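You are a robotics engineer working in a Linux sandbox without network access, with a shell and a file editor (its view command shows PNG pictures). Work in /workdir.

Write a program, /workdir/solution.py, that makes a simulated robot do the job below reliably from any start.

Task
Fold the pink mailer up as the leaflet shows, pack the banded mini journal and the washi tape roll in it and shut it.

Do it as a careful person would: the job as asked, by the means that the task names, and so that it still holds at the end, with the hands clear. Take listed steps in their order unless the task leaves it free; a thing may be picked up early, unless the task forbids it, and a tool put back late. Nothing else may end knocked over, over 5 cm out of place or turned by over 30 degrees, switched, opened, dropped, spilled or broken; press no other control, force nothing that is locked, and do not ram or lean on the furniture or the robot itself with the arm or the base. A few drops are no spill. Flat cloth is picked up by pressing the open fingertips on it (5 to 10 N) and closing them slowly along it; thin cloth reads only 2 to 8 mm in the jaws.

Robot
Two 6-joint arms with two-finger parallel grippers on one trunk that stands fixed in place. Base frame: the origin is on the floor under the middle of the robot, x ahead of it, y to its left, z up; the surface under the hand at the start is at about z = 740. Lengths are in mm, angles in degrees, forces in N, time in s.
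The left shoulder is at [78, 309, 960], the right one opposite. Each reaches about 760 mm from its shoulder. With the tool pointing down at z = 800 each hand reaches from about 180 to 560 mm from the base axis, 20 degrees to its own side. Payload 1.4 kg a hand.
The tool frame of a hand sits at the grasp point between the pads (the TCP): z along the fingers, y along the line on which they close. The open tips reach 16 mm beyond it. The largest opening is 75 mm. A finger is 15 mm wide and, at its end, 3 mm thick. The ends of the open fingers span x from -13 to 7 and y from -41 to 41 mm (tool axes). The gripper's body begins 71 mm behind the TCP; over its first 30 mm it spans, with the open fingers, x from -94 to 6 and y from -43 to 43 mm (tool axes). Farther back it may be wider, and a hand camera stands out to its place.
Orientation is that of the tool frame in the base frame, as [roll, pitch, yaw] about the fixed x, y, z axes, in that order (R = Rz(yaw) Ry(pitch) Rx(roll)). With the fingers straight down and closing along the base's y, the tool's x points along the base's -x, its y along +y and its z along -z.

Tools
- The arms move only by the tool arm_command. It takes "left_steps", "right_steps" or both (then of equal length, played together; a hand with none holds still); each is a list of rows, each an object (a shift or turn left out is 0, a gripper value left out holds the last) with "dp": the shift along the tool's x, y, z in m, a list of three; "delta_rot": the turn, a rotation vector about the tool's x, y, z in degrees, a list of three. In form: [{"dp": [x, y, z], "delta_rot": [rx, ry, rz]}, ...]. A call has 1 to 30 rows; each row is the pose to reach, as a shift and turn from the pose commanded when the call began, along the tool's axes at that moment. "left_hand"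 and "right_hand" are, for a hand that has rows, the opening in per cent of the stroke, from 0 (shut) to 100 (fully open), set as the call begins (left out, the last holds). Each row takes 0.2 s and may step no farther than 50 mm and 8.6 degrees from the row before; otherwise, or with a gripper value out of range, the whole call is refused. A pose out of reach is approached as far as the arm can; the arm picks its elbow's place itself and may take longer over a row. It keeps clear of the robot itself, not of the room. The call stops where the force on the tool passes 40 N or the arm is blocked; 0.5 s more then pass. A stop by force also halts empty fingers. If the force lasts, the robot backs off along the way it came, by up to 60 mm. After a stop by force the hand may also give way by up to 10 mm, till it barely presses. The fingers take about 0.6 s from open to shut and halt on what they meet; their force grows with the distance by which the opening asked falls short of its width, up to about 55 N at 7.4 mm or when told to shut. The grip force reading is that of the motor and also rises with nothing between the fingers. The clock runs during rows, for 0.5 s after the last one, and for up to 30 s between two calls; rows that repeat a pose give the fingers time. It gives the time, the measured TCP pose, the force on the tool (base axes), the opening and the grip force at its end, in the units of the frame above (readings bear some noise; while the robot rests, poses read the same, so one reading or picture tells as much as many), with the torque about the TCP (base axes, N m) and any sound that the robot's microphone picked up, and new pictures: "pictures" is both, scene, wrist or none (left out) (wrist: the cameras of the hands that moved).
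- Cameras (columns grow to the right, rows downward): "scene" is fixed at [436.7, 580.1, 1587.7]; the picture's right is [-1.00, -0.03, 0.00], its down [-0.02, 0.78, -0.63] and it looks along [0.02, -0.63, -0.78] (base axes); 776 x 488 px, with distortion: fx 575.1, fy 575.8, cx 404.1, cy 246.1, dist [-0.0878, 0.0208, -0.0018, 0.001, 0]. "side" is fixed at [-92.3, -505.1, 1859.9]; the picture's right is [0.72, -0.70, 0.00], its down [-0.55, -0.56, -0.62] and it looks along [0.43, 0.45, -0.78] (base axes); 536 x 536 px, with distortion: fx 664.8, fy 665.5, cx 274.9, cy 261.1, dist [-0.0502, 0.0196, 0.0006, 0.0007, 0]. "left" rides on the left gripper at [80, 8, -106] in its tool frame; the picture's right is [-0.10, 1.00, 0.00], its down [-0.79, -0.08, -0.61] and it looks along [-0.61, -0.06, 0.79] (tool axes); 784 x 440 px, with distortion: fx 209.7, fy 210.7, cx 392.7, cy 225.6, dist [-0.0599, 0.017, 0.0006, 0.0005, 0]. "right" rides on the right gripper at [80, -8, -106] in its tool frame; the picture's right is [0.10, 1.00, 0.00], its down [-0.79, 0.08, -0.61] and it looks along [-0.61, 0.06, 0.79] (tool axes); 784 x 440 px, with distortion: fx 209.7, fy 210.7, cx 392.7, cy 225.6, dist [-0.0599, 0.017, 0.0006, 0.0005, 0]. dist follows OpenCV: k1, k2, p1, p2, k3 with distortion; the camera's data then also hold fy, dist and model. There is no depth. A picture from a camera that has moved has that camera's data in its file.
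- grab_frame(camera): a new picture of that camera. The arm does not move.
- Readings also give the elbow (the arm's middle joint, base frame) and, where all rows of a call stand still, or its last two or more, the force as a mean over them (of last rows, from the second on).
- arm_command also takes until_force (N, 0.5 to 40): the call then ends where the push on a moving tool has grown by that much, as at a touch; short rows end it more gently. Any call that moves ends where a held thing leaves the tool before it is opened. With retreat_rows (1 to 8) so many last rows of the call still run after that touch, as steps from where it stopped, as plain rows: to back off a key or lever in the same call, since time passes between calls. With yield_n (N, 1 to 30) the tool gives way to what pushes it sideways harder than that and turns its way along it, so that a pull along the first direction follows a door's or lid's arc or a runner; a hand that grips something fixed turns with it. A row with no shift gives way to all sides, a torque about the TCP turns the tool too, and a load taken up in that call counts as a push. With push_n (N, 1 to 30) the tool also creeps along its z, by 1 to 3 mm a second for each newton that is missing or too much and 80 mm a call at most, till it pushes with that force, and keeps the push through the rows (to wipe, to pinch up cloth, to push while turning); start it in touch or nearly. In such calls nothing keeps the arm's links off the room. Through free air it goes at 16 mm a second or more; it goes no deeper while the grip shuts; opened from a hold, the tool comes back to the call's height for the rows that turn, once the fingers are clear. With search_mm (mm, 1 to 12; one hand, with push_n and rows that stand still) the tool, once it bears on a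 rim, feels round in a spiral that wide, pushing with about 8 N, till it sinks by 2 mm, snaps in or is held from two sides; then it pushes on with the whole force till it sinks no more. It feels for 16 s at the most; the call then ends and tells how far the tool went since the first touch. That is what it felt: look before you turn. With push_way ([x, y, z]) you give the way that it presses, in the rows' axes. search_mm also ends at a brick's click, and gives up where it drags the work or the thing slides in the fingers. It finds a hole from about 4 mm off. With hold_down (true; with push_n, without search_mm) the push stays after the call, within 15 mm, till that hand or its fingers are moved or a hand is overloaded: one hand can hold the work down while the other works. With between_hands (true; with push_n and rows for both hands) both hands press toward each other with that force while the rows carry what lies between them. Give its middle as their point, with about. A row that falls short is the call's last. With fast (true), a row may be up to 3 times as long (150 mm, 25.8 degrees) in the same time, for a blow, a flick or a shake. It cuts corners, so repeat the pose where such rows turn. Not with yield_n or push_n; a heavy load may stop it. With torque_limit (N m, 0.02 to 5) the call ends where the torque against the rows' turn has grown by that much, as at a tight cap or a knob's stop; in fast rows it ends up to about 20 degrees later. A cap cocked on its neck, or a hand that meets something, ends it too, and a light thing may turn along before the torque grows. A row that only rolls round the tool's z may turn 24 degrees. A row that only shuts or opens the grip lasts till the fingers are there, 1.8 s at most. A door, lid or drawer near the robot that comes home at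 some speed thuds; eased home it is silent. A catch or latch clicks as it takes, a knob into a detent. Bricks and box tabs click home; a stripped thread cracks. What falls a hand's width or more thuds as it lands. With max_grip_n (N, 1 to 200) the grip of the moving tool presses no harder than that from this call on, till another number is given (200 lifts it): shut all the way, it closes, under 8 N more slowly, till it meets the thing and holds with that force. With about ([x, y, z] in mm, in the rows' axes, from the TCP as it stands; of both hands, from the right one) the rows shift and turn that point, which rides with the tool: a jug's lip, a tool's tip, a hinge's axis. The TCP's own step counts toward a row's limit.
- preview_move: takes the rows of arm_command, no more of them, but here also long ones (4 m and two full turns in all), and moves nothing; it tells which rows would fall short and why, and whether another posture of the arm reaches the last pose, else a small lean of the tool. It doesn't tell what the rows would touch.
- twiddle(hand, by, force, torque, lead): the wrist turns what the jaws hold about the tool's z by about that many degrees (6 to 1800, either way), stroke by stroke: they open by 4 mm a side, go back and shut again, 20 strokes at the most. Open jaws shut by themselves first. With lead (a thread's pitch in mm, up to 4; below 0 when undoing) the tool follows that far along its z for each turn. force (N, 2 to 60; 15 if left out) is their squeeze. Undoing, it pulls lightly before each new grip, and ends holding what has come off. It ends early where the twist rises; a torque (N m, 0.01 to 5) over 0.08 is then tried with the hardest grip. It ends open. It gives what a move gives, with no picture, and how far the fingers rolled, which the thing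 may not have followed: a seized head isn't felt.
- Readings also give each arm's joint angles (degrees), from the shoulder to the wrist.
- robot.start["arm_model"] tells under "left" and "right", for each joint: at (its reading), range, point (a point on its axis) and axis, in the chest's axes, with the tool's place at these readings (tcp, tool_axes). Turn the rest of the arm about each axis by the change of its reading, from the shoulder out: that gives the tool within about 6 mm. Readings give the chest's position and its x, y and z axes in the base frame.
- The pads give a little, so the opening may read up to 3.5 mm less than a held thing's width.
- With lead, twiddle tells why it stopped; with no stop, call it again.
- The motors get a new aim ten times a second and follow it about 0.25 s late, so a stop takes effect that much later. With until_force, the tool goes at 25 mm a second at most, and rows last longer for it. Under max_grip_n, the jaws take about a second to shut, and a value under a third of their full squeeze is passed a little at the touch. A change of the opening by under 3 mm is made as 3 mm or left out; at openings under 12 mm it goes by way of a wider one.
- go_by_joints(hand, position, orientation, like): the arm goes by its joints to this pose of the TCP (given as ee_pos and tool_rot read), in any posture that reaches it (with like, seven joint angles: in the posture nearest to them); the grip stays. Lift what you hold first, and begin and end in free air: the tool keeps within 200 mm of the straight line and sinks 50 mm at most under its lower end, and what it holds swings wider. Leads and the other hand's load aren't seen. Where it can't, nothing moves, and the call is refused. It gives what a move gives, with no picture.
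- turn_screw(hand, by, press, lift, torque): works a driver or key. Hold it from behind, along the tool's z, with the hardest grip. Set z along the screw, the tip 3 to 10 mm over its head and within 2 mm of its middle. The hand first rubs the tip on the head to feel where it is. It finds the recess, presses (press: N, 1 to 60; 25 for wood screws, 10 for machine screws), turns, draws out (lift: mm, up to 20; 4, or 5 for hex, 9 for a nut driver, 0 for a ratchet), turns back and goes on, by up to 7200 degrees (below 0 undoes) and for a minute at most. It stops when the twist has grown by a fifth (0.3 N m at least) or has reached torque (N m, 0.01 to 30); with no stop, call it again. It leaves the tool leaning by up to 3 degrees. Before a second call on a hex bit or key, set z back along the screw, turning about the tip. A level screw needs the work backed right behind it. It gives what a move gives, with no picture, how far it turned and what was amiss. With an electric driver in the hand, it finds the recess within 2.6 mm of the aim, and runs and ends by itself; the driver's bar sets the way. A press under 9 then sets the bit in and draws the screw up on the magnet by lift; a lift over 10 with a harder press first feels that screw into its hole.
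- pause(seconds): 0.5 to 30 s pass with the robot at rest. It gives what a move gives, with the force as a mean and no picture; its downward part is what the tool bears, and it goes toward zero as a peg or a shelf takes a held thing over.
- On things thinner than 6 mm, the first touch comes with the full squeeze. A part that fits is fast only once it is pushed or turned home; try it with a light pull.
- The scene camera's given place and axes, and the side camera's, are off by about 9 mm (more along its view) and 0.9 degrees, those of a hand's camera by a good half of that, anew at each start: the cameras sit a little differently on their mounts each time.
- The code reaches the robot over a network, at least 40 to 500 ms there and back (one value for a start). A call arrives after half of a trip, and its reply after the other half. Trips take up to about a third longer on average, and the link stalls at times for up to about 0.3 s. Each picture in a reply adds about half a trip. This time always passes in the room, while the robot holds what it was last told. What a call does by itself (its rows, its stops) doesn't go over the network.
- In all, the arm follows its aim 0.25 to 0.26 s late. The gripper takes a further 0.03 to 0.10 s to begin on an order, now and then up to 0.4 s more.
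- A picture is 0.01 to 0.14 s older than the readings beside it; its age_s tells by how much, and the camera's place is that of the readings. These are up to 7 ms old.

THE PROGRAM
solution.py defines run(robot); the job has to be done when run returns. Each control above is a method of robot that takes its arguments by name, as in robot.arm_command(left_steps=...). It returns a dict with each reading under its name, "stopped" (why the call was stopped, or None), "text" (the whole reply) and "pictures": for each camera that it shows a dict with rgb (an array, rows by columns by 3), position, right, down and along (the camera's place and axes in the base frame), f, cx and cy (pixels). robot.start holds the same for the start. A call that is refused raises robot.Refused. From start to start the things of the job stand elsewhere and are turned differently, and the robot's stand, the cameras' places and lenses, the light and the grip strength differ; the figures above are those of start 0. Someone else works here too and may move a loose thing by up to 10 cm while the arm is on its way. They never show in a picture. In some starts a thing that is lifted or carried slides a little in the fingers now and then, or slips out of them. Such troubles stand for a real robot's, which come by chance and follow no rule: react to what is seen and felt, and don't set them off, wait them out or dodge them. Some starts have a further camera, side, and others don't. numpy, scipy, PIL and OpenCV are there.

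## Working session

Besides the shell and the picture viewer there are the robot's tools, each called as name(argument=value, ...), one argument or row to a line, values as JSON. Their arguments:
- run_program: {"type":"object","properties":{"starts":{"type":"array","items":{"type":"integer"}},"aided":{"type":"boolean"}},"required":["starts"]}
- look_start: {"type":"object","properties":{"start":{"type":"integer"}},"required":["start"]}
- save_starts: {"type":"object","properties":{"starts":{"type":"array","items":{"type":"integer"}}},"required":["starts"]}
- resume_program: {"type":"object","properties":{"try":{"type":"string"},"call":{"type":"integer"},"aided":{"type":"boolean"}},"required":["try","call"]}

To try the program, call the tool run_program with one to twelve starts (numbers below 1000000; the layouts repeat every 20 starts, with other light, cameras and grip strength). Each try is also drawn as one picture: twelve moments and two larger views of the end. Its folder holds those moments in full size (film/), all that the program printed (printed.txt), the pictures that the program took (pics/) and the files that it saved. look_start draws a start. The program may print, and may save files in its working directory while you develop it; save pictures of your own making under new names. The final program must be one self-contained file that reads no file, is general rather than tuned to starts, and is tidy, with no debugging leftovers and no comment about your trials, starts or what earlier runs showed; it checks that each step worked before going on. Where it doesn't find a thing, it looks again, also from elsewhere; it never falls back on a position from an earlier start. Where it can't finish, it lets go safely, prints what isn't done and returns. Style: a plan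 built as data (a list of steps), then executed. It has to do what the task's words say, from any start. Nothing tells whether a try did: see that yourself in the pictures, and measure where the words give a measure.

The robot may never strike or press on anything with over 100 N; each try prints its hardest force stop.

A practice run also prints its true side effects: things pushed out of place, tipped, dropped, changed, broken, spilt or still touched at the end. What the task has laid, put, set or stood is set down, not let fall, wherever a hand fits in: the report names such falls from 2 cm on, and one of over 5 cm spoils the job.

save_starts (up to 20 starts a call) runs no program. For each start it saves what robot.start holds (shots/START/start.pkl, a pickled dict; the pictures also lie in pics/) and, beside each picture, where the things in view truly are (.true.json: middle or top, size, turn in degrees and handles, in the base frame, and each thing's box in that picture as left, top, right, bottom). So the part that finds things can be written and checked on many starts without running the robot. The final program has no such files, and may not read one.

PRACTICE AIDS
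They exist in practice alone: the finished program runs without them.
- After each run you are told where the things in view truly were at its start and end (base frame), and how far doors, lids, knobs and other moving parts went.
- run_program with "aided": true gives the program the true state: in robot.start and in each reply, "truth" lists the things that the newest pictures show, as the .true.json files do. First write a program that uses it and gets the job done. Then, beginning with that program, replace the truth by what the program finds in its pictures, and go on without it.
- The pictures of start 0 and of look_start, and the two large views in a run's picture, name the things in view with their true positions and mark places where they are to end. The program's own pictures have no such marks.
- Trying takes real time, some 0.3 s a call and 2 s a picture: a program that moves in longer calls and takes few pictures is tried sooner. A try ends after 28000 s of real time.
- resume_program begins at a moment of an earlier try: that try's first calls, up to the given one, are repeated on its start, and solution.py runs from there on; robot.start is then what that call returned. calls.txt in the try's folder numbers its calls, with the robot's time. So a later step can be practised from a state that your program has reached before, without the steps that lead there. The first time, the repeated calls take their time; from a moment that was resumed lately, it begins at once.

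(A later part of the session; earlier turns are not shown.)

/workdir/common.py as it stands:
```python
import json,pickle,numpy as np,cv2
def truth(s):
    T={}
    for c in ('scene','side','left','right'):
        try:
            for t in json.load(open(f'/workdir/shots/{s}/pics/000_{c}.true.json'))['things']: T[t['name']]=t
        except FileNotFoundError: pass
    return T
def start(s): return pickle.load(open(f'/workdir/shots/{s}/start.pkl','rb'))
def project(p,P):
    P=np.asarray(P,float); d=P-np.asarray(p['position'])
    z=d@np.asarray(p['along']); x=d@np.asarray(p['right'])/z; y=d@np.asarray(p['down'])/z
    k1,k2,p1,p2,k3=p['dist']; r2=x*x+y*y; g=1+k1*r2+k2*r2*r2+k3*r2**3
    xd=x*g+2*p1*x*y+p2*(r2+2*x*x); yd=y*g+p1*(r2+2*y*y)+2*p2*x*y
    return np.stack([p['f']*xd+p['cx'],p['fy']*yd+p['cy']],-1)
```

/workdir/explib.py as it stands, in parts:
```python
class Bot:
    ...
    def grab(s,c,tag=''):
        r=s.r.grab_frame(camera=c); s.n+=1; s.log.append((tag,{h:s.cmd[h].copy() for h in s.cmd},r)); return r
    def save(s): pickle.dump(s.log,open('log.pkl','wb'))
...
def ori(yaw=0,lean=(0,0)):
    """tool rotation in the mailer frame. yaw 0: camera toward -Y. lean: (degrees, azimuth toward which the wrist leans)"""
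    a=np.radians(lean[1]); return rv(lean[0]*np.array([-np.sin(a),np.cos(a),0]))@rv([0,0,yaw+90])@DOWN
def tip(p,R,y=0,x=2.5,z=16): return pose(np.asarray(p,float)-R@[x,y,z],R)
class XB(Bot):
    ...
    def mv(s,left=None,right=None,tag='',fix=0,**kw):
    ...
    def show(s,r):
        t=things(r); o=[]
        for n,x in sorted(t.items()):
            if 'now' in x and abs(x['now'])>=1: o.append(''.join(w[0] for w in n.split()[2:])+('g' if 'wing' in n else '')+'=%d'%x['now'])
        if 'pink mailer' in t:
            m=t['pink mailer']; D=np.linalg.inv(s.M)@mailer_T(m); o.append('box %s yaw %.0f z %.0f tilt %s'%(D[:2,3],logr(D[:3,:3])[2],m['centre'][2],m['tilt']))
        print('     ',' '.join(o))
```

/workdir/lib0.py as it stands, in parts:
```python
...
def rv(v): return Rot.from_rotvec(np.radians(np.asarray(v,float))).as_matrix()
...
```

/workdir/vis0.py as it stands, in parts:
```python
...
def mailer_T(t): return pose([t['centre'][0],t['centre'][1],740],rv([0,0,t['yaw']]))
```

```bash
cd /workdir
cat > e6.py <<'E'
def run(robot):
    b=XB(robot,M=mailer_T({'centre':[389,71],'yaw':-109}),cmd=None)
    log=pickle.load(open('/workdir/runs/013_start0/log.pkl','rb')); b.cmd=log[-1][1]
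    Rl=ori(-90,(25,180))
    b.mv(left=[tip([-50,-77,80],Rl)],quiet=True)
    b.mv(left=[tip([-50,-130,80],Rl),tip([-50,-130,15],Rl)],left_hand=0,max_grip_n=200,fix=1,quiet=True)
    Rh=ori(80,(30,-5))
    b.mv(right=tip([76,35,100],Rh),right_hand=0,fix=1,quiet=True)
    b.mv(right=tip([76,35,10],Rh),quiet=True)
    b.mv(right=[tip([76,35,0],Rh),(tip([76,35,3],Rh),[0,0,-22])],tag='hold',step=2.5)
    def at(a,r=42,off=5):
        c,s=np.cos(np.radians(a)),np.sin(np.radians(a)); return [-50,-51.5-r*c-off*s,1.5+r*s-off*c]
    Ra=rv([20,0,0])@Rl
    b.mv(left=[tip([-50,-130,10],Ra),tip(at(25),Ra),tip(at(45),Ra),tip(at(65),Ra),tip(at(85),Rl)],step=8,pictures='wrist')
    for A in (100,125,150,175):
        b.mv(left=[tip(at(a),Rl) for a in range(85,A+1,5)],step=8,pictures='wrist',tag='A%d'%A)
        b.mv(left=[tip(at(a),Rl) for a in range(A,40,-20)],step=15,pictures='wrist',tag='rel')
        b.mv(left=tip(at(65),Rl),quiet=True)
    b.mv(left=tip(at(30),Rl),pictures='both')
    robot.pause(seconds=20); b.show(b.grab('left'))
    b.save()
E
cat lib0.py vis0.py explib.py e6.py > solution.py
```

```text
(no output)
```

resume_program(
  try="013_start0",
  call=28,
  aided=true,
)

```text
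start 0: the program ran to its end; ended at 162 s after 24 calls; force stops 0; side effects: mailer is still touched; picture: runs/014_start0/film.png
truly, at the start (base frame, mm): pink mailer middle [390.0, 70.0, 741.0], turned -108.0 degrees; banded mini journal middle [508.0, -229.0, 752.0], turned -5.0 degrees; pink mailer inside top [394.0, 69.0, 743.0], turned -108.0 degrees; washi tape roll middle [495.0, -323.0, 752.0], turned 171.0 degrees; order board middle [503.0, -269.0, 742.0], turned -9.0 degrees; pink mailer right inner wall middle [333.0, -102.0, 741.0], turned to -0.0 degrees (shut 90.0, open 0.0); pink mailer right wall top middle [343.0, -72.0, 741.0], turned to -0.0 degrees (shut 90.0, open 0.0); pink mailer right back ear middle [431.0, -57.0, 741.0], turned to 0.0 degrees (shut 90.0, open 0.0); pink mailer right outer wall middle [353.0, -42.0, 741.0], turned to -0.0 degrees (shut 90.0, open 0.0); pink mailer right lid wing middle [511.0, -73.0, 741.0], turned to 0.0 degrees (shut 90.0, open 0.0); pink mailer right front ear middle [281.0, -7.0, 741.0], turned to -0.0 degrees (shut 90.0, open 0.0); pink mailer left front ear middle [349.0, 197.0, 741.0], turned to -0.0 degrees (shut 90.0, open 0.0); pink mailer back wall middle [467.0, 45.0, 741.0], turned to -0.0 degrees (shut 90.0, open 0.0); pink mailer left inner wall middle [447.0, 242.0, 741.0], turned to -0.0 degrees (shut 90.0, open 0.0); pink mailer lid middle [542.0, 20.0, 741.0], turned to -0.0 degrees (shut 90.0, open 0.0); pink mailer left wall top middle [437.0, 212.0, 741.0], turned to -0.0 degrees (shut 90.0, open 0.0)
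truly, at the end (base frame, mm): pink mailer middle [419.0, 68.0, 741.0], turned -126.0 degrees; banded mini journal middle [508.0, -229.0, 752.0], turned -5.0 degrees; pink mailer inside top [422.0, 66.0, 743.0], turned -126.0 degrees; washi tape roll middle [495.0, -323.0, 752.0], turned 171.0 degrees; pink mailer right outer wall middle [351.0, -28.0, 742.0], turned to 0.2 degrees (shut 90.0, open 0.0); pink mailer right back ear middle [421.0, -65.0, 742.0], turned to 1.3 degrees (shut 90.0, open 0.0); pink mailer front wall middle [356.0, 113.0, 755.0], turned to 27.3 degrees (shut 90.0, open 0.0); pink mailer right wall top middle [332.0, -54.0, 742.0], turned to -0.1 degrees (shut 90.0, open 0.0); pink mailer back wall middle [485.0, 21.0, 741.0], turned to 0.1 degrees (shut 90.0, open 0.0); pink mailer right inner wall middle [314.0, -80.0, 742.0], turned to -0.0 degrees (shut 90.0, open 0.0); pink mailer left front ear middle [419.0, 200.0, 754.0], turned to 0.0 degrees (shut 90.0, open 0.0); pink mailer right front ear middle [295.0, 25.0, 754.0], turned to 0.0 degrees (shut 90.0, open 0.0); pink mailer right lid wing middle [492.0, -105.0, 742.0], turned to 1.2 degrees (shut 90.0, open 0.0); pink mailer lid middle [549.0, -25.0, 742.0], turned to -0.0 degrees (shut 90.0, open 0.0); pink mailer left outer wall middle [487.0, 164.0, 742.0], turned to 0.1 degrees (shut 90.0, open 0.0); pink mailer left wall top middle [506.0, 190.0, 742.0], turned to -0.1 degrees (shut 90.0, open 0.0)
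truly, parts that move: pink mailer right inner wall turns from 90 (shut) to 0 (open) degrees: -0 at the start, -0 to -0 on the way, -0 at the end; pink mailer right wall top turns from 90 (shut) to 0 (open) degrees: -0 at the start, -0.1 to -0 on the way, -0.1 at the end; pink mailer right back ear turns from 90 (shut) to 0 (open) degrees: 0 at the start, 0 to 1.6 on the way, 1.3 at the end; pink mailer right outer wall turns from 90 (shut) to 0 (open) degrees: -0 at the start, -0 to 1.7 on the way, 0.2 at the end; pink mailer right lid wing turns from 90 (shut) to 0 (open) degrees: 0 at the start, 0 to 1.3 on the way, 1.2 at the end; pink mailer right front ear turns from 90 (shut) to 0 (open) degrees: -0 at the start, -0 to -0 on the way, 0 at the end; pink mailer left front ear turns from 90 (shut) to 0 (open) degrees: -0 at the start, -0 to -0 on the way, 0 at the end; pink mailer back wall turns from 90 (shut) to 0 (open) degrees: -0 at the start, -0 to 0.1 on the way, 0.1 at the end
8 hold r err [ 5.  -5.8 -6.3] F [ 0.2  0.5 22.5] w 0.0  
9  l err [ -7.9 -24.7  -5.4] F [-0.3 -5.5 -0.9] w 0.0  
      fw=56 rbe=1 rlwg=1 row=1 box [-2.9  5.3] yaw -3 z 744 tilt 2
10 A100 l err [ -9.4 -29.2  -5.4] F [-0.9 -6.6 -0.9] w 0.0  
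      fw=60 rbe=1 rlwg=1 row=1 box [-3.2  6.3] yaw -3 z 742 tilt 1
11 rel l err [ -7.9 -12.7  -3.7] F [-1.2  0.5 -0.1] w 0.0  
      fw=43 rbe=1 rlwg=1 row=1 box [-3.6  7.2] yaw -4 z 741 tilt 0
13 A125 l err [ -9.3 -48.8   0.3] F [-1.5 -5.7  4.8] w 0.0  
      fw=54 rbe=1 rlwg=1 row=1 box [-3.6  7.2] yaw -4 z 741 tilt 0
14 rel l err [-8.1 -9.7 -4. ] F [-2.5  2.2 -0.3] w 0.0  
      fw=32 rbe=1 rlwg=1 row=1 box [-3.6  7.2] yaw -4 z 741 tilt 0
16 A150 l err [-10.9 -72.2  -0.6] F [-2.6 -8.   4.8] w 0.0  
      fw=36 rbe=1 rlwg=1 box [-3.3  9.5] yaw -5 z 741 tilt 0
17 rel l err [-5.4 -7.6 -1.3] F [0.3 2.8 1.1] w 0.0  
      fw=32 rbe=1 rlwg=1 box [-3.6 10.4] yaw -5 z 741 tilt 0
19 A175 l err [-11.5 -62.5  -0.8] F [-2.3 -6.9  3.4] w 0.0  
      fw=12 rbe=1 rlwg=1 box [-6.6 28.4] yaw -16 z 741 tilt 0
20 rel l err [-3.7 -2.9 -2.1] F [-0.4  1.8 -0.2] w 0.0  
      fw=27 rbe=1 rlwg=1 box [-6.9 29.3] yaw -17 z 741 tilt 0
22  l err [-1.2 -3.9 -0.6] F [0.4 2.  0.2] w 0.0  
      fw=27 rbe=1 rlwg=1 box [-6.9 29.3] yaw -17 z 741 tilt 0
      fw=27 rbe=1 rlwg=1 box [-6.9 29.3] yaw -17 z 741 tilt 0
```

```bash
cd /workdir; ls; cat lib0.py explib.py
```

```text
D2.pkl
a2.py
a2b.py
a3.py
common.py
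e1.py
e2.py
e3.py
e4.py
e5.py
e6.py
explib.py
geo.py
kin.py
lay.py
lib0.py
mont.py
pics
prof.py
rect.py
runs
shots
solution.py
start0
v
vis0.py
import numpy as np, cv2, pickle, json
from scipy.spatial.transform import Rotation as Rot
np.set_printoptions(precision=1, suppress=True, linewidth=200)
def rv(v): return Rot.from_rotvec(np.radians(np.asarray(v,float))).as_matrix()
def logr(R): return np.degrees(Rot.from_matrix(R).as_rotvec())
def pose(p,R):
    T=np.eye(4); T[:3,:3]=R; T[:3,3]=p; return T
DOWN=np.diag([-1.,1,-1])
Q0=np.array([0,0,90,90,90,0.]); QLO=np.array([-148,-88,2,-88,2,-118.]); QHI=np.array([173,118,175,88,178,118.])
def chain(h):
    s=1 if h=='left' else -1
    P=np.array([[60,0,-40.9],[80,0,0],[80,0,264],[325,0,324],[364.5,0,250],[325,0,214.7],[281,0,83.7]])+[0,300*s,960]
    A=np.array([[0,0,-s],[0,1,0],[0,1,0],[0,1,0],[s,0,0],[0,0,s]],float)
    return P,A
def fk(h,q,full=False):
    P,A=chain(h); R=np.eye(3); t=np.zeros(3); ps=[];ax=[]
    for i in range(6):
        ps.append(R@P[i]+t); ax.append(R@A[i])
        a=np.radians(q[i]-Q0[i]); K=np.array([[0,-A[i,2],A[i,1]],[A[i,2],0,-A[i,0]],[-A[i,1],A[i,0],0]])
        Ri=np.eye(3)+np.sin(a)*K+(1-np.cos(a))*K@K
        t=t+R@(P[i]-Ri@P[i]); R=R@Ri
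    T=pose(R@P[6]+t,R@DOWN)
    if not full: return T
    ps=np.array(ps);ax=np.array(ax)
    J=np.vstack([np.cross(ax,T[:3,3]-ps).T*np.pi/180,ax.T])
    return T,J,ps
def ik(h,T,q=None,n=40):
    q=np.array([0,30,80,70,90,0.]) if q is None else np.array(q,float)
    for _ in range(n):
        C,J,_p=fk(h,q,True); e=np.r_[T[:3,3]-C[:3,3],logr(T[:3,:3]@C[:3,:3].T)]
        if np.abs(e).max()<1e-2: break
        W=np.r_[1,1,1,3,3,3][:,None]
        d=np.linalg.solve((W*J).T@(W*J)+0.05*np.eye(6),(W*J).T@(W[:,0]*e)); q=q+d*min(1,25/np.abs(d).max())
        q=np.clip(q,QLO,QHI)
    return q,np.linalg.norm(e[:3]),np.linalg.norm(e[3:])
class Bot:
    def __init__(s,robot,cmd=None):
        s.r=robot; s.last=robot.start; s.log=[]; s.n=0
        s.cmd={h:s.meas(h) for h in ('left','right')}
        if cmd=='down':
            for h in s.cmd: s.cmd[h][:3,:3]=DOWN
        elif cmd: s.cmd=cmd
    def meas(s,h,r=None):
        r=r or s.last
        return pose(r[h+'_ee_pos'],Rot.from_euler('xyz',r[h+'_tool_rot'],degrees=True).as_matrix())
    def q(s,h): return np.delete(np.array(s.last[h+'_joint angles']),2)
    def path(s,h,Ts,step,astep):
        out=[];C=s.cmd[h]
        for T in Ts:
            w=logr(C[:3,:3].T@T[:3,:3]); d=T[:3,3]-C[:3,3]
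            n=max(1,int(np.ceil(max(np.linalg.norm(d)/step,np.linalg.norm(w)/astep))))
            out+=[pose(C[:3,3]+d*k/n,C[:3,:3]@rv(w*k/n)) for k in range(1,n+1)]; C=T
        return out
    def go(s,left=None,right=None,step=30,astep=7,hold=0,tag='',quiet=False,**kw):
        P={}
        for h,T in (('left',left),('right',right)):
            if T is not None: P[h]=s.path(h,T if isinstance(T,list) else [T],step,astep)
        n=max(len(p) for p in P.values())+hold
        for h in P: P[h]+=[P[h][-1]]*(n-len(P[h]))
        pics=kw.pop('pictures',None)
        for i in range(0,n,30):
            a=dict(kw)
            for h in P:
                Ci=np.linalg.inv(s.cmd[h]); rows=[]
                for T in P[h][i:i+30]:
                    D=Ci@T; rows.append({'dp':(D[:3,3]/1000).tolist(),'delta_rot':logr(D[:3,:3]).tolist()})
                a[h+'_steps']=rows
            if pics and i+30>=n: a['pictures']=pics
            s.last=s.r.arm_command(**a); s.n+=1
            for h in P: s.cmd[h]=P[h][i:i+30][-1].copy()
            s.log.append((tag,{h:s.cmd[h].copy() for h in s.cmd},s.last))
            for l in s.last['text'].split('\n'):
                if 'reach' in l or 'sound' in l or 'heard' in l: print('  !!',tag,l)
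            if s.last['stopped']:
                for h in P: s.cmd[h]=s.meas(h)
                break
        if not quiet:
            for h in P:
                M=s.meas(h); C=s.cmd[h]
                print(s.n,tag,h,'cmd',C[:3,3],'err',M[:3,3]-C[:3,3],logr(M[:3,:3]@C[:3,:3].T),'F',np.array(s.last[h+'_contact_force']),'w',s.last[h+'_width'],s.last['stopped'] or '')
        return s.last
    def grab(s,c,tag=''):
        r=s.r.grab_frame(camera=c); s.n+=1; s.log.append((tag,{h:s.cmd[h].copy() for h in s.cmd},r)); return r
    def save(s): pickle.dump(s.log,open('log.pkl','wb'))
def things(r):
    t=r.get('truth'); 
    if isinstance(t,dict): t=t.get('things',t)
    return {x['name']:x for x in t}
OFF0={'left':np.array([-1.11,1.81,-2.35,3.59,-.2,-.48]),'right':np.array([-.45,.94,-.58,1.54,.99,-.12])}
SAG0={'left':np.array([0,2.,-6]),'right':np.array([0,1.,0])}
def ori(yaw=0,lean=(0,0)):
    """tool rotation in the mailer frame. yaw 0: camera toward -Y. lean: (degrees, azimuth toward which the wrist leans)"""
    a=np.radians(lean[1]); return rv(lean[0]*np.array([-np.sin(a),np.cos(a),0]))@rv([0,0,yaw+90])@DOWN
def tip(p,R,y=0,x=2.5,z=16): return pose(np.asarray(p,float)-R@[x,y,z],R)
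class XB(Bot):
    def __init__(s,robot,M=None,cmd='down'):
        Bot.__init__(s,robot,cmd); s.M=M if M is not None else mailer_T(things(robot.start)['pink mailer']); s.bias={h:-SAG0[h] for h in SAG0}; s.aim={}; s.ty={}
    def to_cmd(s,h,T):
        F=None
        if isinstance(T,tuple): T,F=T[:2]; at=(T@[2.5,s.ty.get(h,0),16,1])[:3]
        q,e,a=ik(h,s.M@T,s.q(h)); 
        if e>1 or a>1: print('UNREACH',h,T[:3,3],q,e,a)
        if F is not None:
            _T,J,_p=fk(h,q,True); Fb=s.M[:3,:3]@F; r=(s.M@np.r_[at,1])[:3]-_T[:3,3]
            q=q+np.degrees((J[:3].T@Fb*180/np.pi+J[3:].T@np.cross(r,Fb))/1000/np.array([80,80,80,10,10,10]))
        C=fk(h,q-OFF0[h]); C[:3,3]+=s.bias[h]; return C
    def true(s,h): return np.linalg.inv(s.M)@fk(h,s.q(h)+OFF0[h])
    def mv(s,left=None,right=None,tag='',fix=0,**kw):
        A={h:(T if isinstance(T,list) else [T]) for h,T in (('left',left),('right',right)) if T is not None}
        pics=kw.pop('pictures',None); quiet=kw.pop('quiet',False)
        for k in range(fix+1):
            s.go(**{h:[s.to_cmd(h,T) for T in (A[h] if k==0 else A[h][-1:])] for h in A},quiet=True,tag=tag,pictures=pics if k==fix else None,**kw)
            if k<fix:
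                for h in A: s.bias[h]=s.bias[h]+s.M[:3,:3]@(A[h][-1]-s.true(h))[:3,3]*0.8
        for h in A:
            s.aim[h]=A[h][-1][0] if isinstance(A[h][-1],tuple) else A[h][-1]; E=s.true(h)-s.aim[h]
            if not quiet: print(s.n,tag,h[0],'err',(E@[2.5,s.ty.get(h,0),16,1])[:3],'F',s.M[:3,:3].T@s.last[h+'_contact_force'],'w',s.last[h+'_width'],s.last['stopped'] or '',s.last.get('sound',''))
        if pics: s.show(s.last)
        return s.last
    def show(s,r):
        t=things(r); o=[]
        for n,x in sorted(t.items()):
            if 'now' in x and abs(x['now'])>=1: o.append(''.join(w[0] for w in n.split()[2:])+('g' if 'wing' in n else '')+'=%d'%x['now'])
        if 'pink mailer' in t:
            m=t['pink mailer']; D=np.linalg.inv(s.M)@mailer_T(m); o.append('box %s yaw %.0f z %.0f tilt %s'%(D[:2,3],logr(D[:3,:3])[2],m['centre'][2],m['tilt']))
        print('     ',' '.join(o))
```

```bash
cd /workdir; cat vis0.py; cat e5.py; cat mont.py; ls runs
```

```text
def project(cam,P):
    d=(np.asarray(P,float)-cam['T'][:3,3])@cam['T'][:3,:3]
    z=np.maximum(d[...,2],1e-3); x=d[...,0]/z; y=d[...,1]/z
    k1,k2,p1,p2,k3=cam['dist']; r2=np.minimum(x*x+y*y,6.0); g=1+k1*r2+k2*r2*r2+k3*r2**3
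    return np.stack([cam['f']*(x*g+2*p1*x*y+p2*(r2+2*x*x))+cam['cx'],cam['fy']*(y*g+p1*(r2+2*y*y)+2*p2*x*y)+cam['cy']],-1)
def camera(p):
    c=dict(p); R=np.array([p['right'],p['down'],p['along']],float).T; U,_,V=np.linalg.svd(R); c['T']=pose(p['position'],U@V); return c
def rays(cam,uv):
    uv=np.asarray(uv,float); K=np.array([[cam['f'],0,cam['cx']],[0,cam['fy'],cam['cy']],[0,0,1]])
    n=cv2.undistortPointsIter(uv.reshape(-1,1,2),K,np.asarray(cam['dist'],float),None,None,(3,30,1e-7)).reshape(-1,2)
    return np.c_[n,np.ones(len(n))]@cam['T'][:3,:3].T
def pinkness(rgb):
    f=np.log(rgb.astype(np.float32)+8); return f[...,0]*0.6+f[...,2]*0.4-f[...,1]
HALF=[(0,-99),(7,-102),(10,-109),(85,-109),(85,-107.5),(107,-106),(133,-91),(133,-58),(130,-55),(130,-53),(146,-53),(148,-49),(153,-49),(210,-45.5),(210,-8.5),(210,8.5),(210,45.5),(153,49),(148,49),(146,53),(130,53),(130,55),(133,58),(133,91),(107,106),(85,107.5),(85,109.5),(77,109.5),(77,113),(90,116),(105,126),(118,142),(126.5,155),(126.5,185),(77,202),(77,209.5),(73,209.5),(73,241),(70.3,251),(63,258.3),(53,261),(0,261)]
def outline(step=4):
    H=np.array(HALF,float); O=np.vstack([H,(H*[-1,1])[-2:0:-1]]); P=[];N=[];I=[]
    for i in range(len(O)):
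        a,b=O[i],O[(i+1)%len(O)]; L=np.linalg.norm(b-a)
        if L<9 or (abs(a[0])==210 and abs(a[1])<9 and abs(b[1])<9): continue
        n=max(1,int((L-5)/step)); t=(b-a)/L
        for k in range(n): P.append(a+t*(2.5+(L-5)*(k+.5)/n)); N.append([t[1],-t[0]]); I.append(i)
    return np.array(P),np.array(N),np.array(I)
def fit_flat(cam,M,radii=(30,16,8,4,3,3),th=1.0):
    """returns camera pose in the mailer frame"""
    pk=cv2.GaussianBlur(pinkness(cam['rgb']),(0,0),0.8); lum=cam['rgb'].astype(np.float32).mean(2); H,W=pk.shape
    P2,N2,I=outline(); c=dict(cam); c['T']=np.linalg.inv(M)@cam['T']; T0=c['T'].copy()
    P=np.c_[P2,np.full(len(P2),th)]; Tn=np.c_[-N2[:,1],N2[:,0],N2[:,0]*0]
    for r in radii:
        uv=project(c,P); t=project(c,P+Tn*.5)-uv; t/=np.linalg.norm(t,axis=1)[:,None]+1e-9; n=np.c_[t[:,1],-t[:,0]]
        n*=np.sign(np.sum(n*(project(c,P+np.c_[N2,N2[:,0]*0])-uv),1))[:,None]
        s=np.arange(-r-3,r+3.1,0.5); G=(uv[:,None]+s[None,:,None]*n[:,None]).astype(np.float32)
        pr=cv2.remap(pk,G[...,0],G[...,1],cv2.INTER_LINEAR); lu=cv2.remap(lum,G[...,0],G[...,1],cv2.INTER_LINEAR)
        g=pr[:,4:-8]-pr[:,8:-4]; g*=(lu[:,:-12]>0.45*np.median(lu))&(lu[:,12:]>0.45*np.median(lu)); ss=s[6:-6]
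        k=np.argmax(g*(1-0.3*(ss/r)**2),1); i=np.arange(len(k)); k=np.clip(k,2,len(ss)-3)
        a,b,d=g[i,k-2],g[i,k],g[i,k+2]; off=ss[k]+np.clip(0.5*(a-d)/np.minimum(a-2*b+d,-1e-6),-1,1)
        ok=(b>0.06)&(uv[:,0]>4)&(uv[:,0]<W-4)&(uv[:,1]>4)&(uv[:,1]<H-4)&(((P-c['T'][:3,3])@c['T'][:3,2])>20)
        tgt=uv+off[:,None]*n
        for it in range(4):
            u=project(c,P); e=np.sum((tgt-u)*n,1); J=[]
            for j in range(6):
                d=np.zeros(6); d[j]=0.01; c2=dict(c); c2['T']=pose(c['T'][:3,3]+d[:3],rv(d[3:])@c['T'][:3,:3]); J.append(np.sum((project(c2,P)-u)*n,1)/0.01)
            J=np.array(J).T; w=ok/(1+(e/max(0.6,r/6))**2)
            pri=np.diag([1/15.]*3+[1/3.]*3)**2*max(1,r/3)**2; x=np.r_[c['T'][:3,3]-T0[:3,3],logr(c['T'][:3,:3]@T0[:3,:3].T)]
            A=J.T@(w[:,None]*J)+pri; d=np.linalg.solve(A,J.T@(w*e)-pri@x); c['T']=pose(c['T'][:3,3]+d[:3],rv(d[3:])@c['T'][:3,:3])
    return c['T'],dict(n=int((ok&(abs(e)<1)).sum()),rms=np.median(abs(e[ok])),uv=u,tgt=tgt,ok=ok,e=e,I=I,P=P,cov=np.linalg.inv(A),nn=n,N2=N2)
def mailer_T(t): return pose([t['centre'][0],t['centre'][1],740],rv([0,0,t['yaw']]))
def run(robot):
    b=XB(robot)
    R0=ori(-90,(25,180))
    def t(a,w,dz=0,YA=-40):   # finger A (+y) on the base
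        R=rv([-a,0,0])@R0; return tip([-25,YA,3+dz],R,w/2,x=6)
    b.ty['left']=36; N=24
    b.mv(left=t(-3,74,60),left_hand=100,quiet=True)
    for cyc in range(3):
        b.mv(left=t(-3,74,10),fix=1,quiet=True,left_hand=100)
        b.mv(left=[t(-3,74,-2),(t(-3,74),[0,0,-N])],tag='down',step=3)
        b.mv(left=(t(-3,64),[0,0,-N]),tag='close',left_hand=0,max_grip_n=12,hold=8,pictures='wrist')
        for a in (20,36):
            w=b.last['left_width']
            b.mv(left=(t(a,w),[0,0,-N]),tag='a%d'%a,pictures='wrist',step=5,astep=3); print('    tq',b.M[:3,:3].T@b.last['left_torque']*100)
        if b.last['left_width']<10: break
        b.mv(left=(t(20,w),[0,0,-N]),step=8,astep=4,quiet=True)
        b.mv(left=[(t(10,74),[0,0,-8]),t(0,74,10)],tag='open',left_hand=100,step=8,astep=4,pictures='both')
        b.M=mailer_T(things(b.last)['pink mailer'])
    b.save()
import sys,cv2,numpy as np,glob
out=sys.argv[1]; cols=int(sys.argv[2]); W=int(sys.argv[3]); fs=sys.argv[4:]
ims=[]
for f in fs:
    crop=None
    if '@' in f: f,c=f.split('@'); crop=list(map(int,c.split(',')))
    im=cv2.imread(f)
    if crop: im=im[crop[1]:crop[3],crop[0]:crop[2]]
    im=cv2.resize(im,(W,int(im.shape[0]*W/im.shape[1])),interpolation=cv2.INTER_AREA if W<im.shape[1] else cv2.INTER_CUBIC)
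    cv2.putText(im,f.split('/')[-1][:-4],(4,14),0,0.5,(0,255,255),1); ims.append(im)
rows=[]
for i in range(0,len(ims),cols):
    g=ims[i:i+cols]; H=max(x.shape[0] for x in g)
    r=np.hstack([np.pad(x,((0,H-x.shape[0]),(0,0),(0,0))) for x in g]); rows.append(np.pad(r,((0,0),(0,cols*W-r.shape[1]),(0,0))))
cv2.imwrite(out,np.vstack(rows))
002_start3
003_start0
004_start0
005_start0
006_start0
007_start0
008_start0
009_start0
010_start0
011_start0
012_start0
013_start0
014_start0
```

View /workdir/start0/pics/000_scene.png

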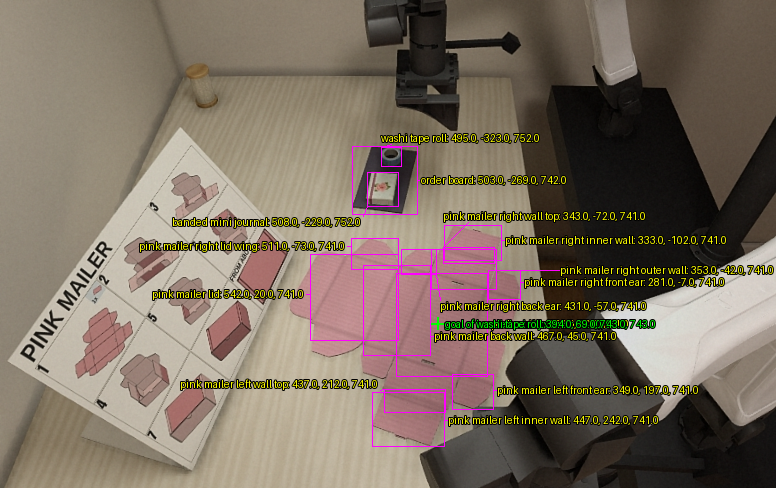

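View /workdir/v/leaf.png

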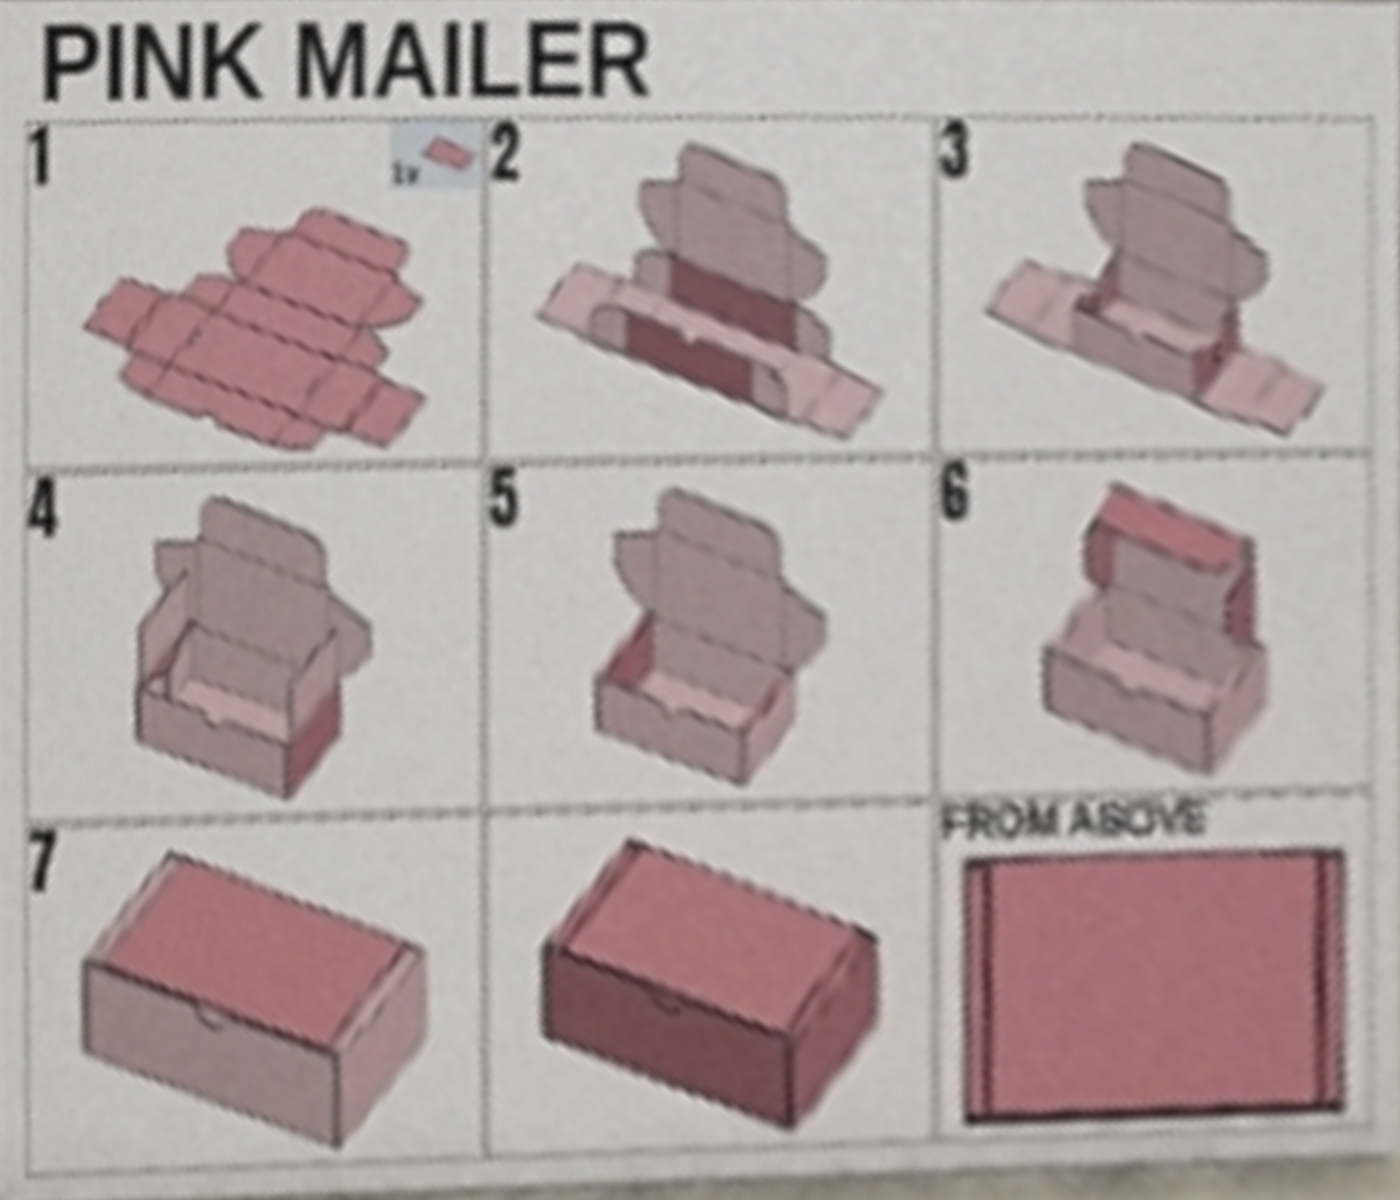

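```bash
cd /workdir; cat e6.py; cat runs/013_start0/printed.txt; cat runs/013_start0/calls.txt | tail -12; ls runs/013_start0 runs/013_start0/*; python3 -c "
from common import *
for t in truth(0): print(t)
" | cut -c1-600 | head -30
```

```text
def run(robot):
    b=XB(robot,M=mailer_T({'centre':[389,71],'yaw':-109}),cmd=None)
    log=pickle.load(open('/workdir/runs/013_start0/log.pkl','rb')); b.cmd=log[-1][1]
    Rl=ori(-90,(25,180))
    b.mv(left=[tip([-50,-77,80],Rl)],quiet=True)
    b.mv(left=[tip([-50,-130,80],Rl),tip([-50,-130,15],Rl)],left_hand=0,max_grip_n=200,fix=1,quiet=True)
    Rh=ori(80,(30,-5))
    b.mv(right=tip([76,35,100],Rh),right_hand=0,fix=1,quiet=True)
    b.mv(right=tip([76,35,10],Rh),quiet=True)
    b.mv(right=[tip([76,35,0],Rh),(tip([76,35,3],Rh),[0,0,-22])],tag='hold',step=2.5)
    def at(a,r=42,off=5):
        c,s=np.cos(np.radians(a)),np.sin(np.radians(a)); return [-50,-51.5-r*c-off*s,1.5+r*s-off*c]
    Ra=rv([20,0,0])@Rl
    b.mv(left=[tip([-50,-130,10],Ra),tip(at(25),Ra),tip(at(45),Ra),tip(at(65),Ra),tip(at(85),Rl)],step=8,pictures='wrist')
    for A in (100,125,150,175):
        b.mv(left=[tip(at(a),Rl) for a in range(85,A+1,5)],step=8,pictures='wrist',tag='A%d'%A)
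        b.mv(left=[tip(at(a),Rl) for a in range(A,40,-20)],step=15,pictures='wrist',tag='rel')
        b.mv(left=tip(at(65),Rl),quiet=True)
    b.mv(left=tip(at(30),Rl),pictures='both')
    robot.pause(seconds=20); b.show(b.grab('left'))
    b.save()
5 down l err [-3.4 -8.5 -5.5] F [ 1.2  3.8 20.6] w 74.5  
6 close l err [ -4.1 -13.2  -6.4] F [ 0.5 -0.9 21.9] w 68.7  
      box [-0.3 -2.2] yaw -0 z 741 tilt 0
7 a20 l err [-6.2 -5.6 -5.5] F [-0.5 -1.6 21.1] w 66.4  
      fw=26 box [-0.3 -2.2] yaw -0 z 741 tilt 0
    tq [72.4 -2.8  3. ]
8 a36 l err [ -5.5  -0.  -14.6] F [-0.2 -3.2 19.2] w 34.5  
      fw=12 box [-0.3 -2.2] yaw -0 z 741 tilt 0
    tq [ 4.7 -4.8  2. ]
10 open l err [-1.8 -3.3 -2.1] F [ 0.5 -2.1  0.1] w 74.8  
      fw=12 box [-0.7 -4.4] yaw -0 z 742 tilt 0
14 down l err [-1.9 -6.2 -5.1] F [ 1.2  5.3 19.2] w 74.2  
15 close l err [ -3.3 -11.4  -6.3] F [ 0.4 -0.8 20.4] w 69.0  
      fw=13 box [-0.6 -1.3] yaw -0 z 741 tilt 0
16 a20 l err [-4.6 -3.9 -5.4] F [ 1.4 -1.  20.2] w 62.9  
      fw=40 box [-0.6 -1.3] yaw -0 z 741 tilt 0
    tq [44.6  5.   4. ]
17 a36 l err [ -5.6 -12.   -8.4] F [ 0.8 -3.8 20.2] w 52.8  
      fw=53 box [-0.3  1. ] yaw -0 z 741 tilt 0
    tq [ 28.1 -11.9  -8. ]
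19 open l err [ 0.8 -1.2 -0.8] F [-0.3  4.2 -1.9] w 74.8  
      fw=23 box [-0.6  1.9] yaw -0 z 742 tilt 0
23 down l err [-1.7 -5.9 -5. ] F [ 2.2  4.7 18. ] w 74.2  
24 close l err [-3.3 -9.1 -5.7] F [ 1.7  1.1 17.1] w 65.0  
      fw=23 box [ 0.6 -1.9] yaw -0 z 741 tilt 0
25 a20 l err [-4.4 -5.6 -6.2] F [ 0.7 -2.1 19.8] w 56.3  
      fw=50 box [ 0.6 -1.9] yaw -0 z 741 tilt 0
    tq [52.1 -5.1 -7. ]
26 a36 l err [ -6.1 -13.3  -7.9] F [-0.7 -4.3 19.4] w 49.6  
      fw=65 box [-0.3  1. ] yaw -1 z 741 tilt 0
    tq [ 20.4 -14.4  -5. ]
28 open l err [-0.2  0.5 -1.4] F [-0.8  2.4 -2. ] w 75.1  
      fw=30 box [0.6 1.3] yaw -1 z 742 tilt 0
17 53.7 s arm_command
18 56.1 s arm_command
19 58.7 s arm_command
20 60.1 s arm_command
21 61.2 s arm_command
22 68.1 s arm_command
23 70.4 s arm_command
24 73.1 s arm_command
25 77.5 s arm_command
26 80.9 s arm_command
27 83.3 s arm_command
28 86.2 s arm_command
runs/013_start0/calls.txt
runs/013_start0/film.png
runs/013_start0/log.pkl
runs/013_start0/printed.txt
runs/013_start0/solution.py

runs/013_start0:
calls.txt
film
film.png
log.pkl
pics
printed.txt
solution.py

runs/013_start0/film:
00_0s.png
01_5s.png
02_22s.png
03_29s.png
04_31s.png
05_41s.png
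06_56s.png
07_59s.png
08_68s.png
09_77s.png
10_86s.png
11_87s.png

runs/013_start0/pics:
000_left.json
000_left.png
000_right.json
000_right.png
000_scene.json
000_scene.png
000_side.json
000_side.png
008_left.json
008_left.png
009_left.json
009_left.png
011_left.json
011_left.png
014_left.json
014_left.png
014_scene.json
014_scene.png
020_left.json
020_left.png
021_left.json
021_left.png
023_left.json
023_left.png
026_left.json
026_left.png
026_scene.json
026_scene.png
032_left.json
032_left.png
033_left.json
033_left.png
035_left.json
035_left.png
038_left.json
038_left.png
038_scene.json
038_scene.png
pink mailer
banded mini journal
pink mailer inside
washi tape roll
order board
pink mailer right inner wall
pink mailer right wall top
pink mailer right back ear
pink mailer right outer wall
pink mailer right lid wing
pink mailer right front ear
pink mailer left front ear
pink mailer back wall
pink mailer left inner wall
pink mailer lid
pink mailer left wall top
```

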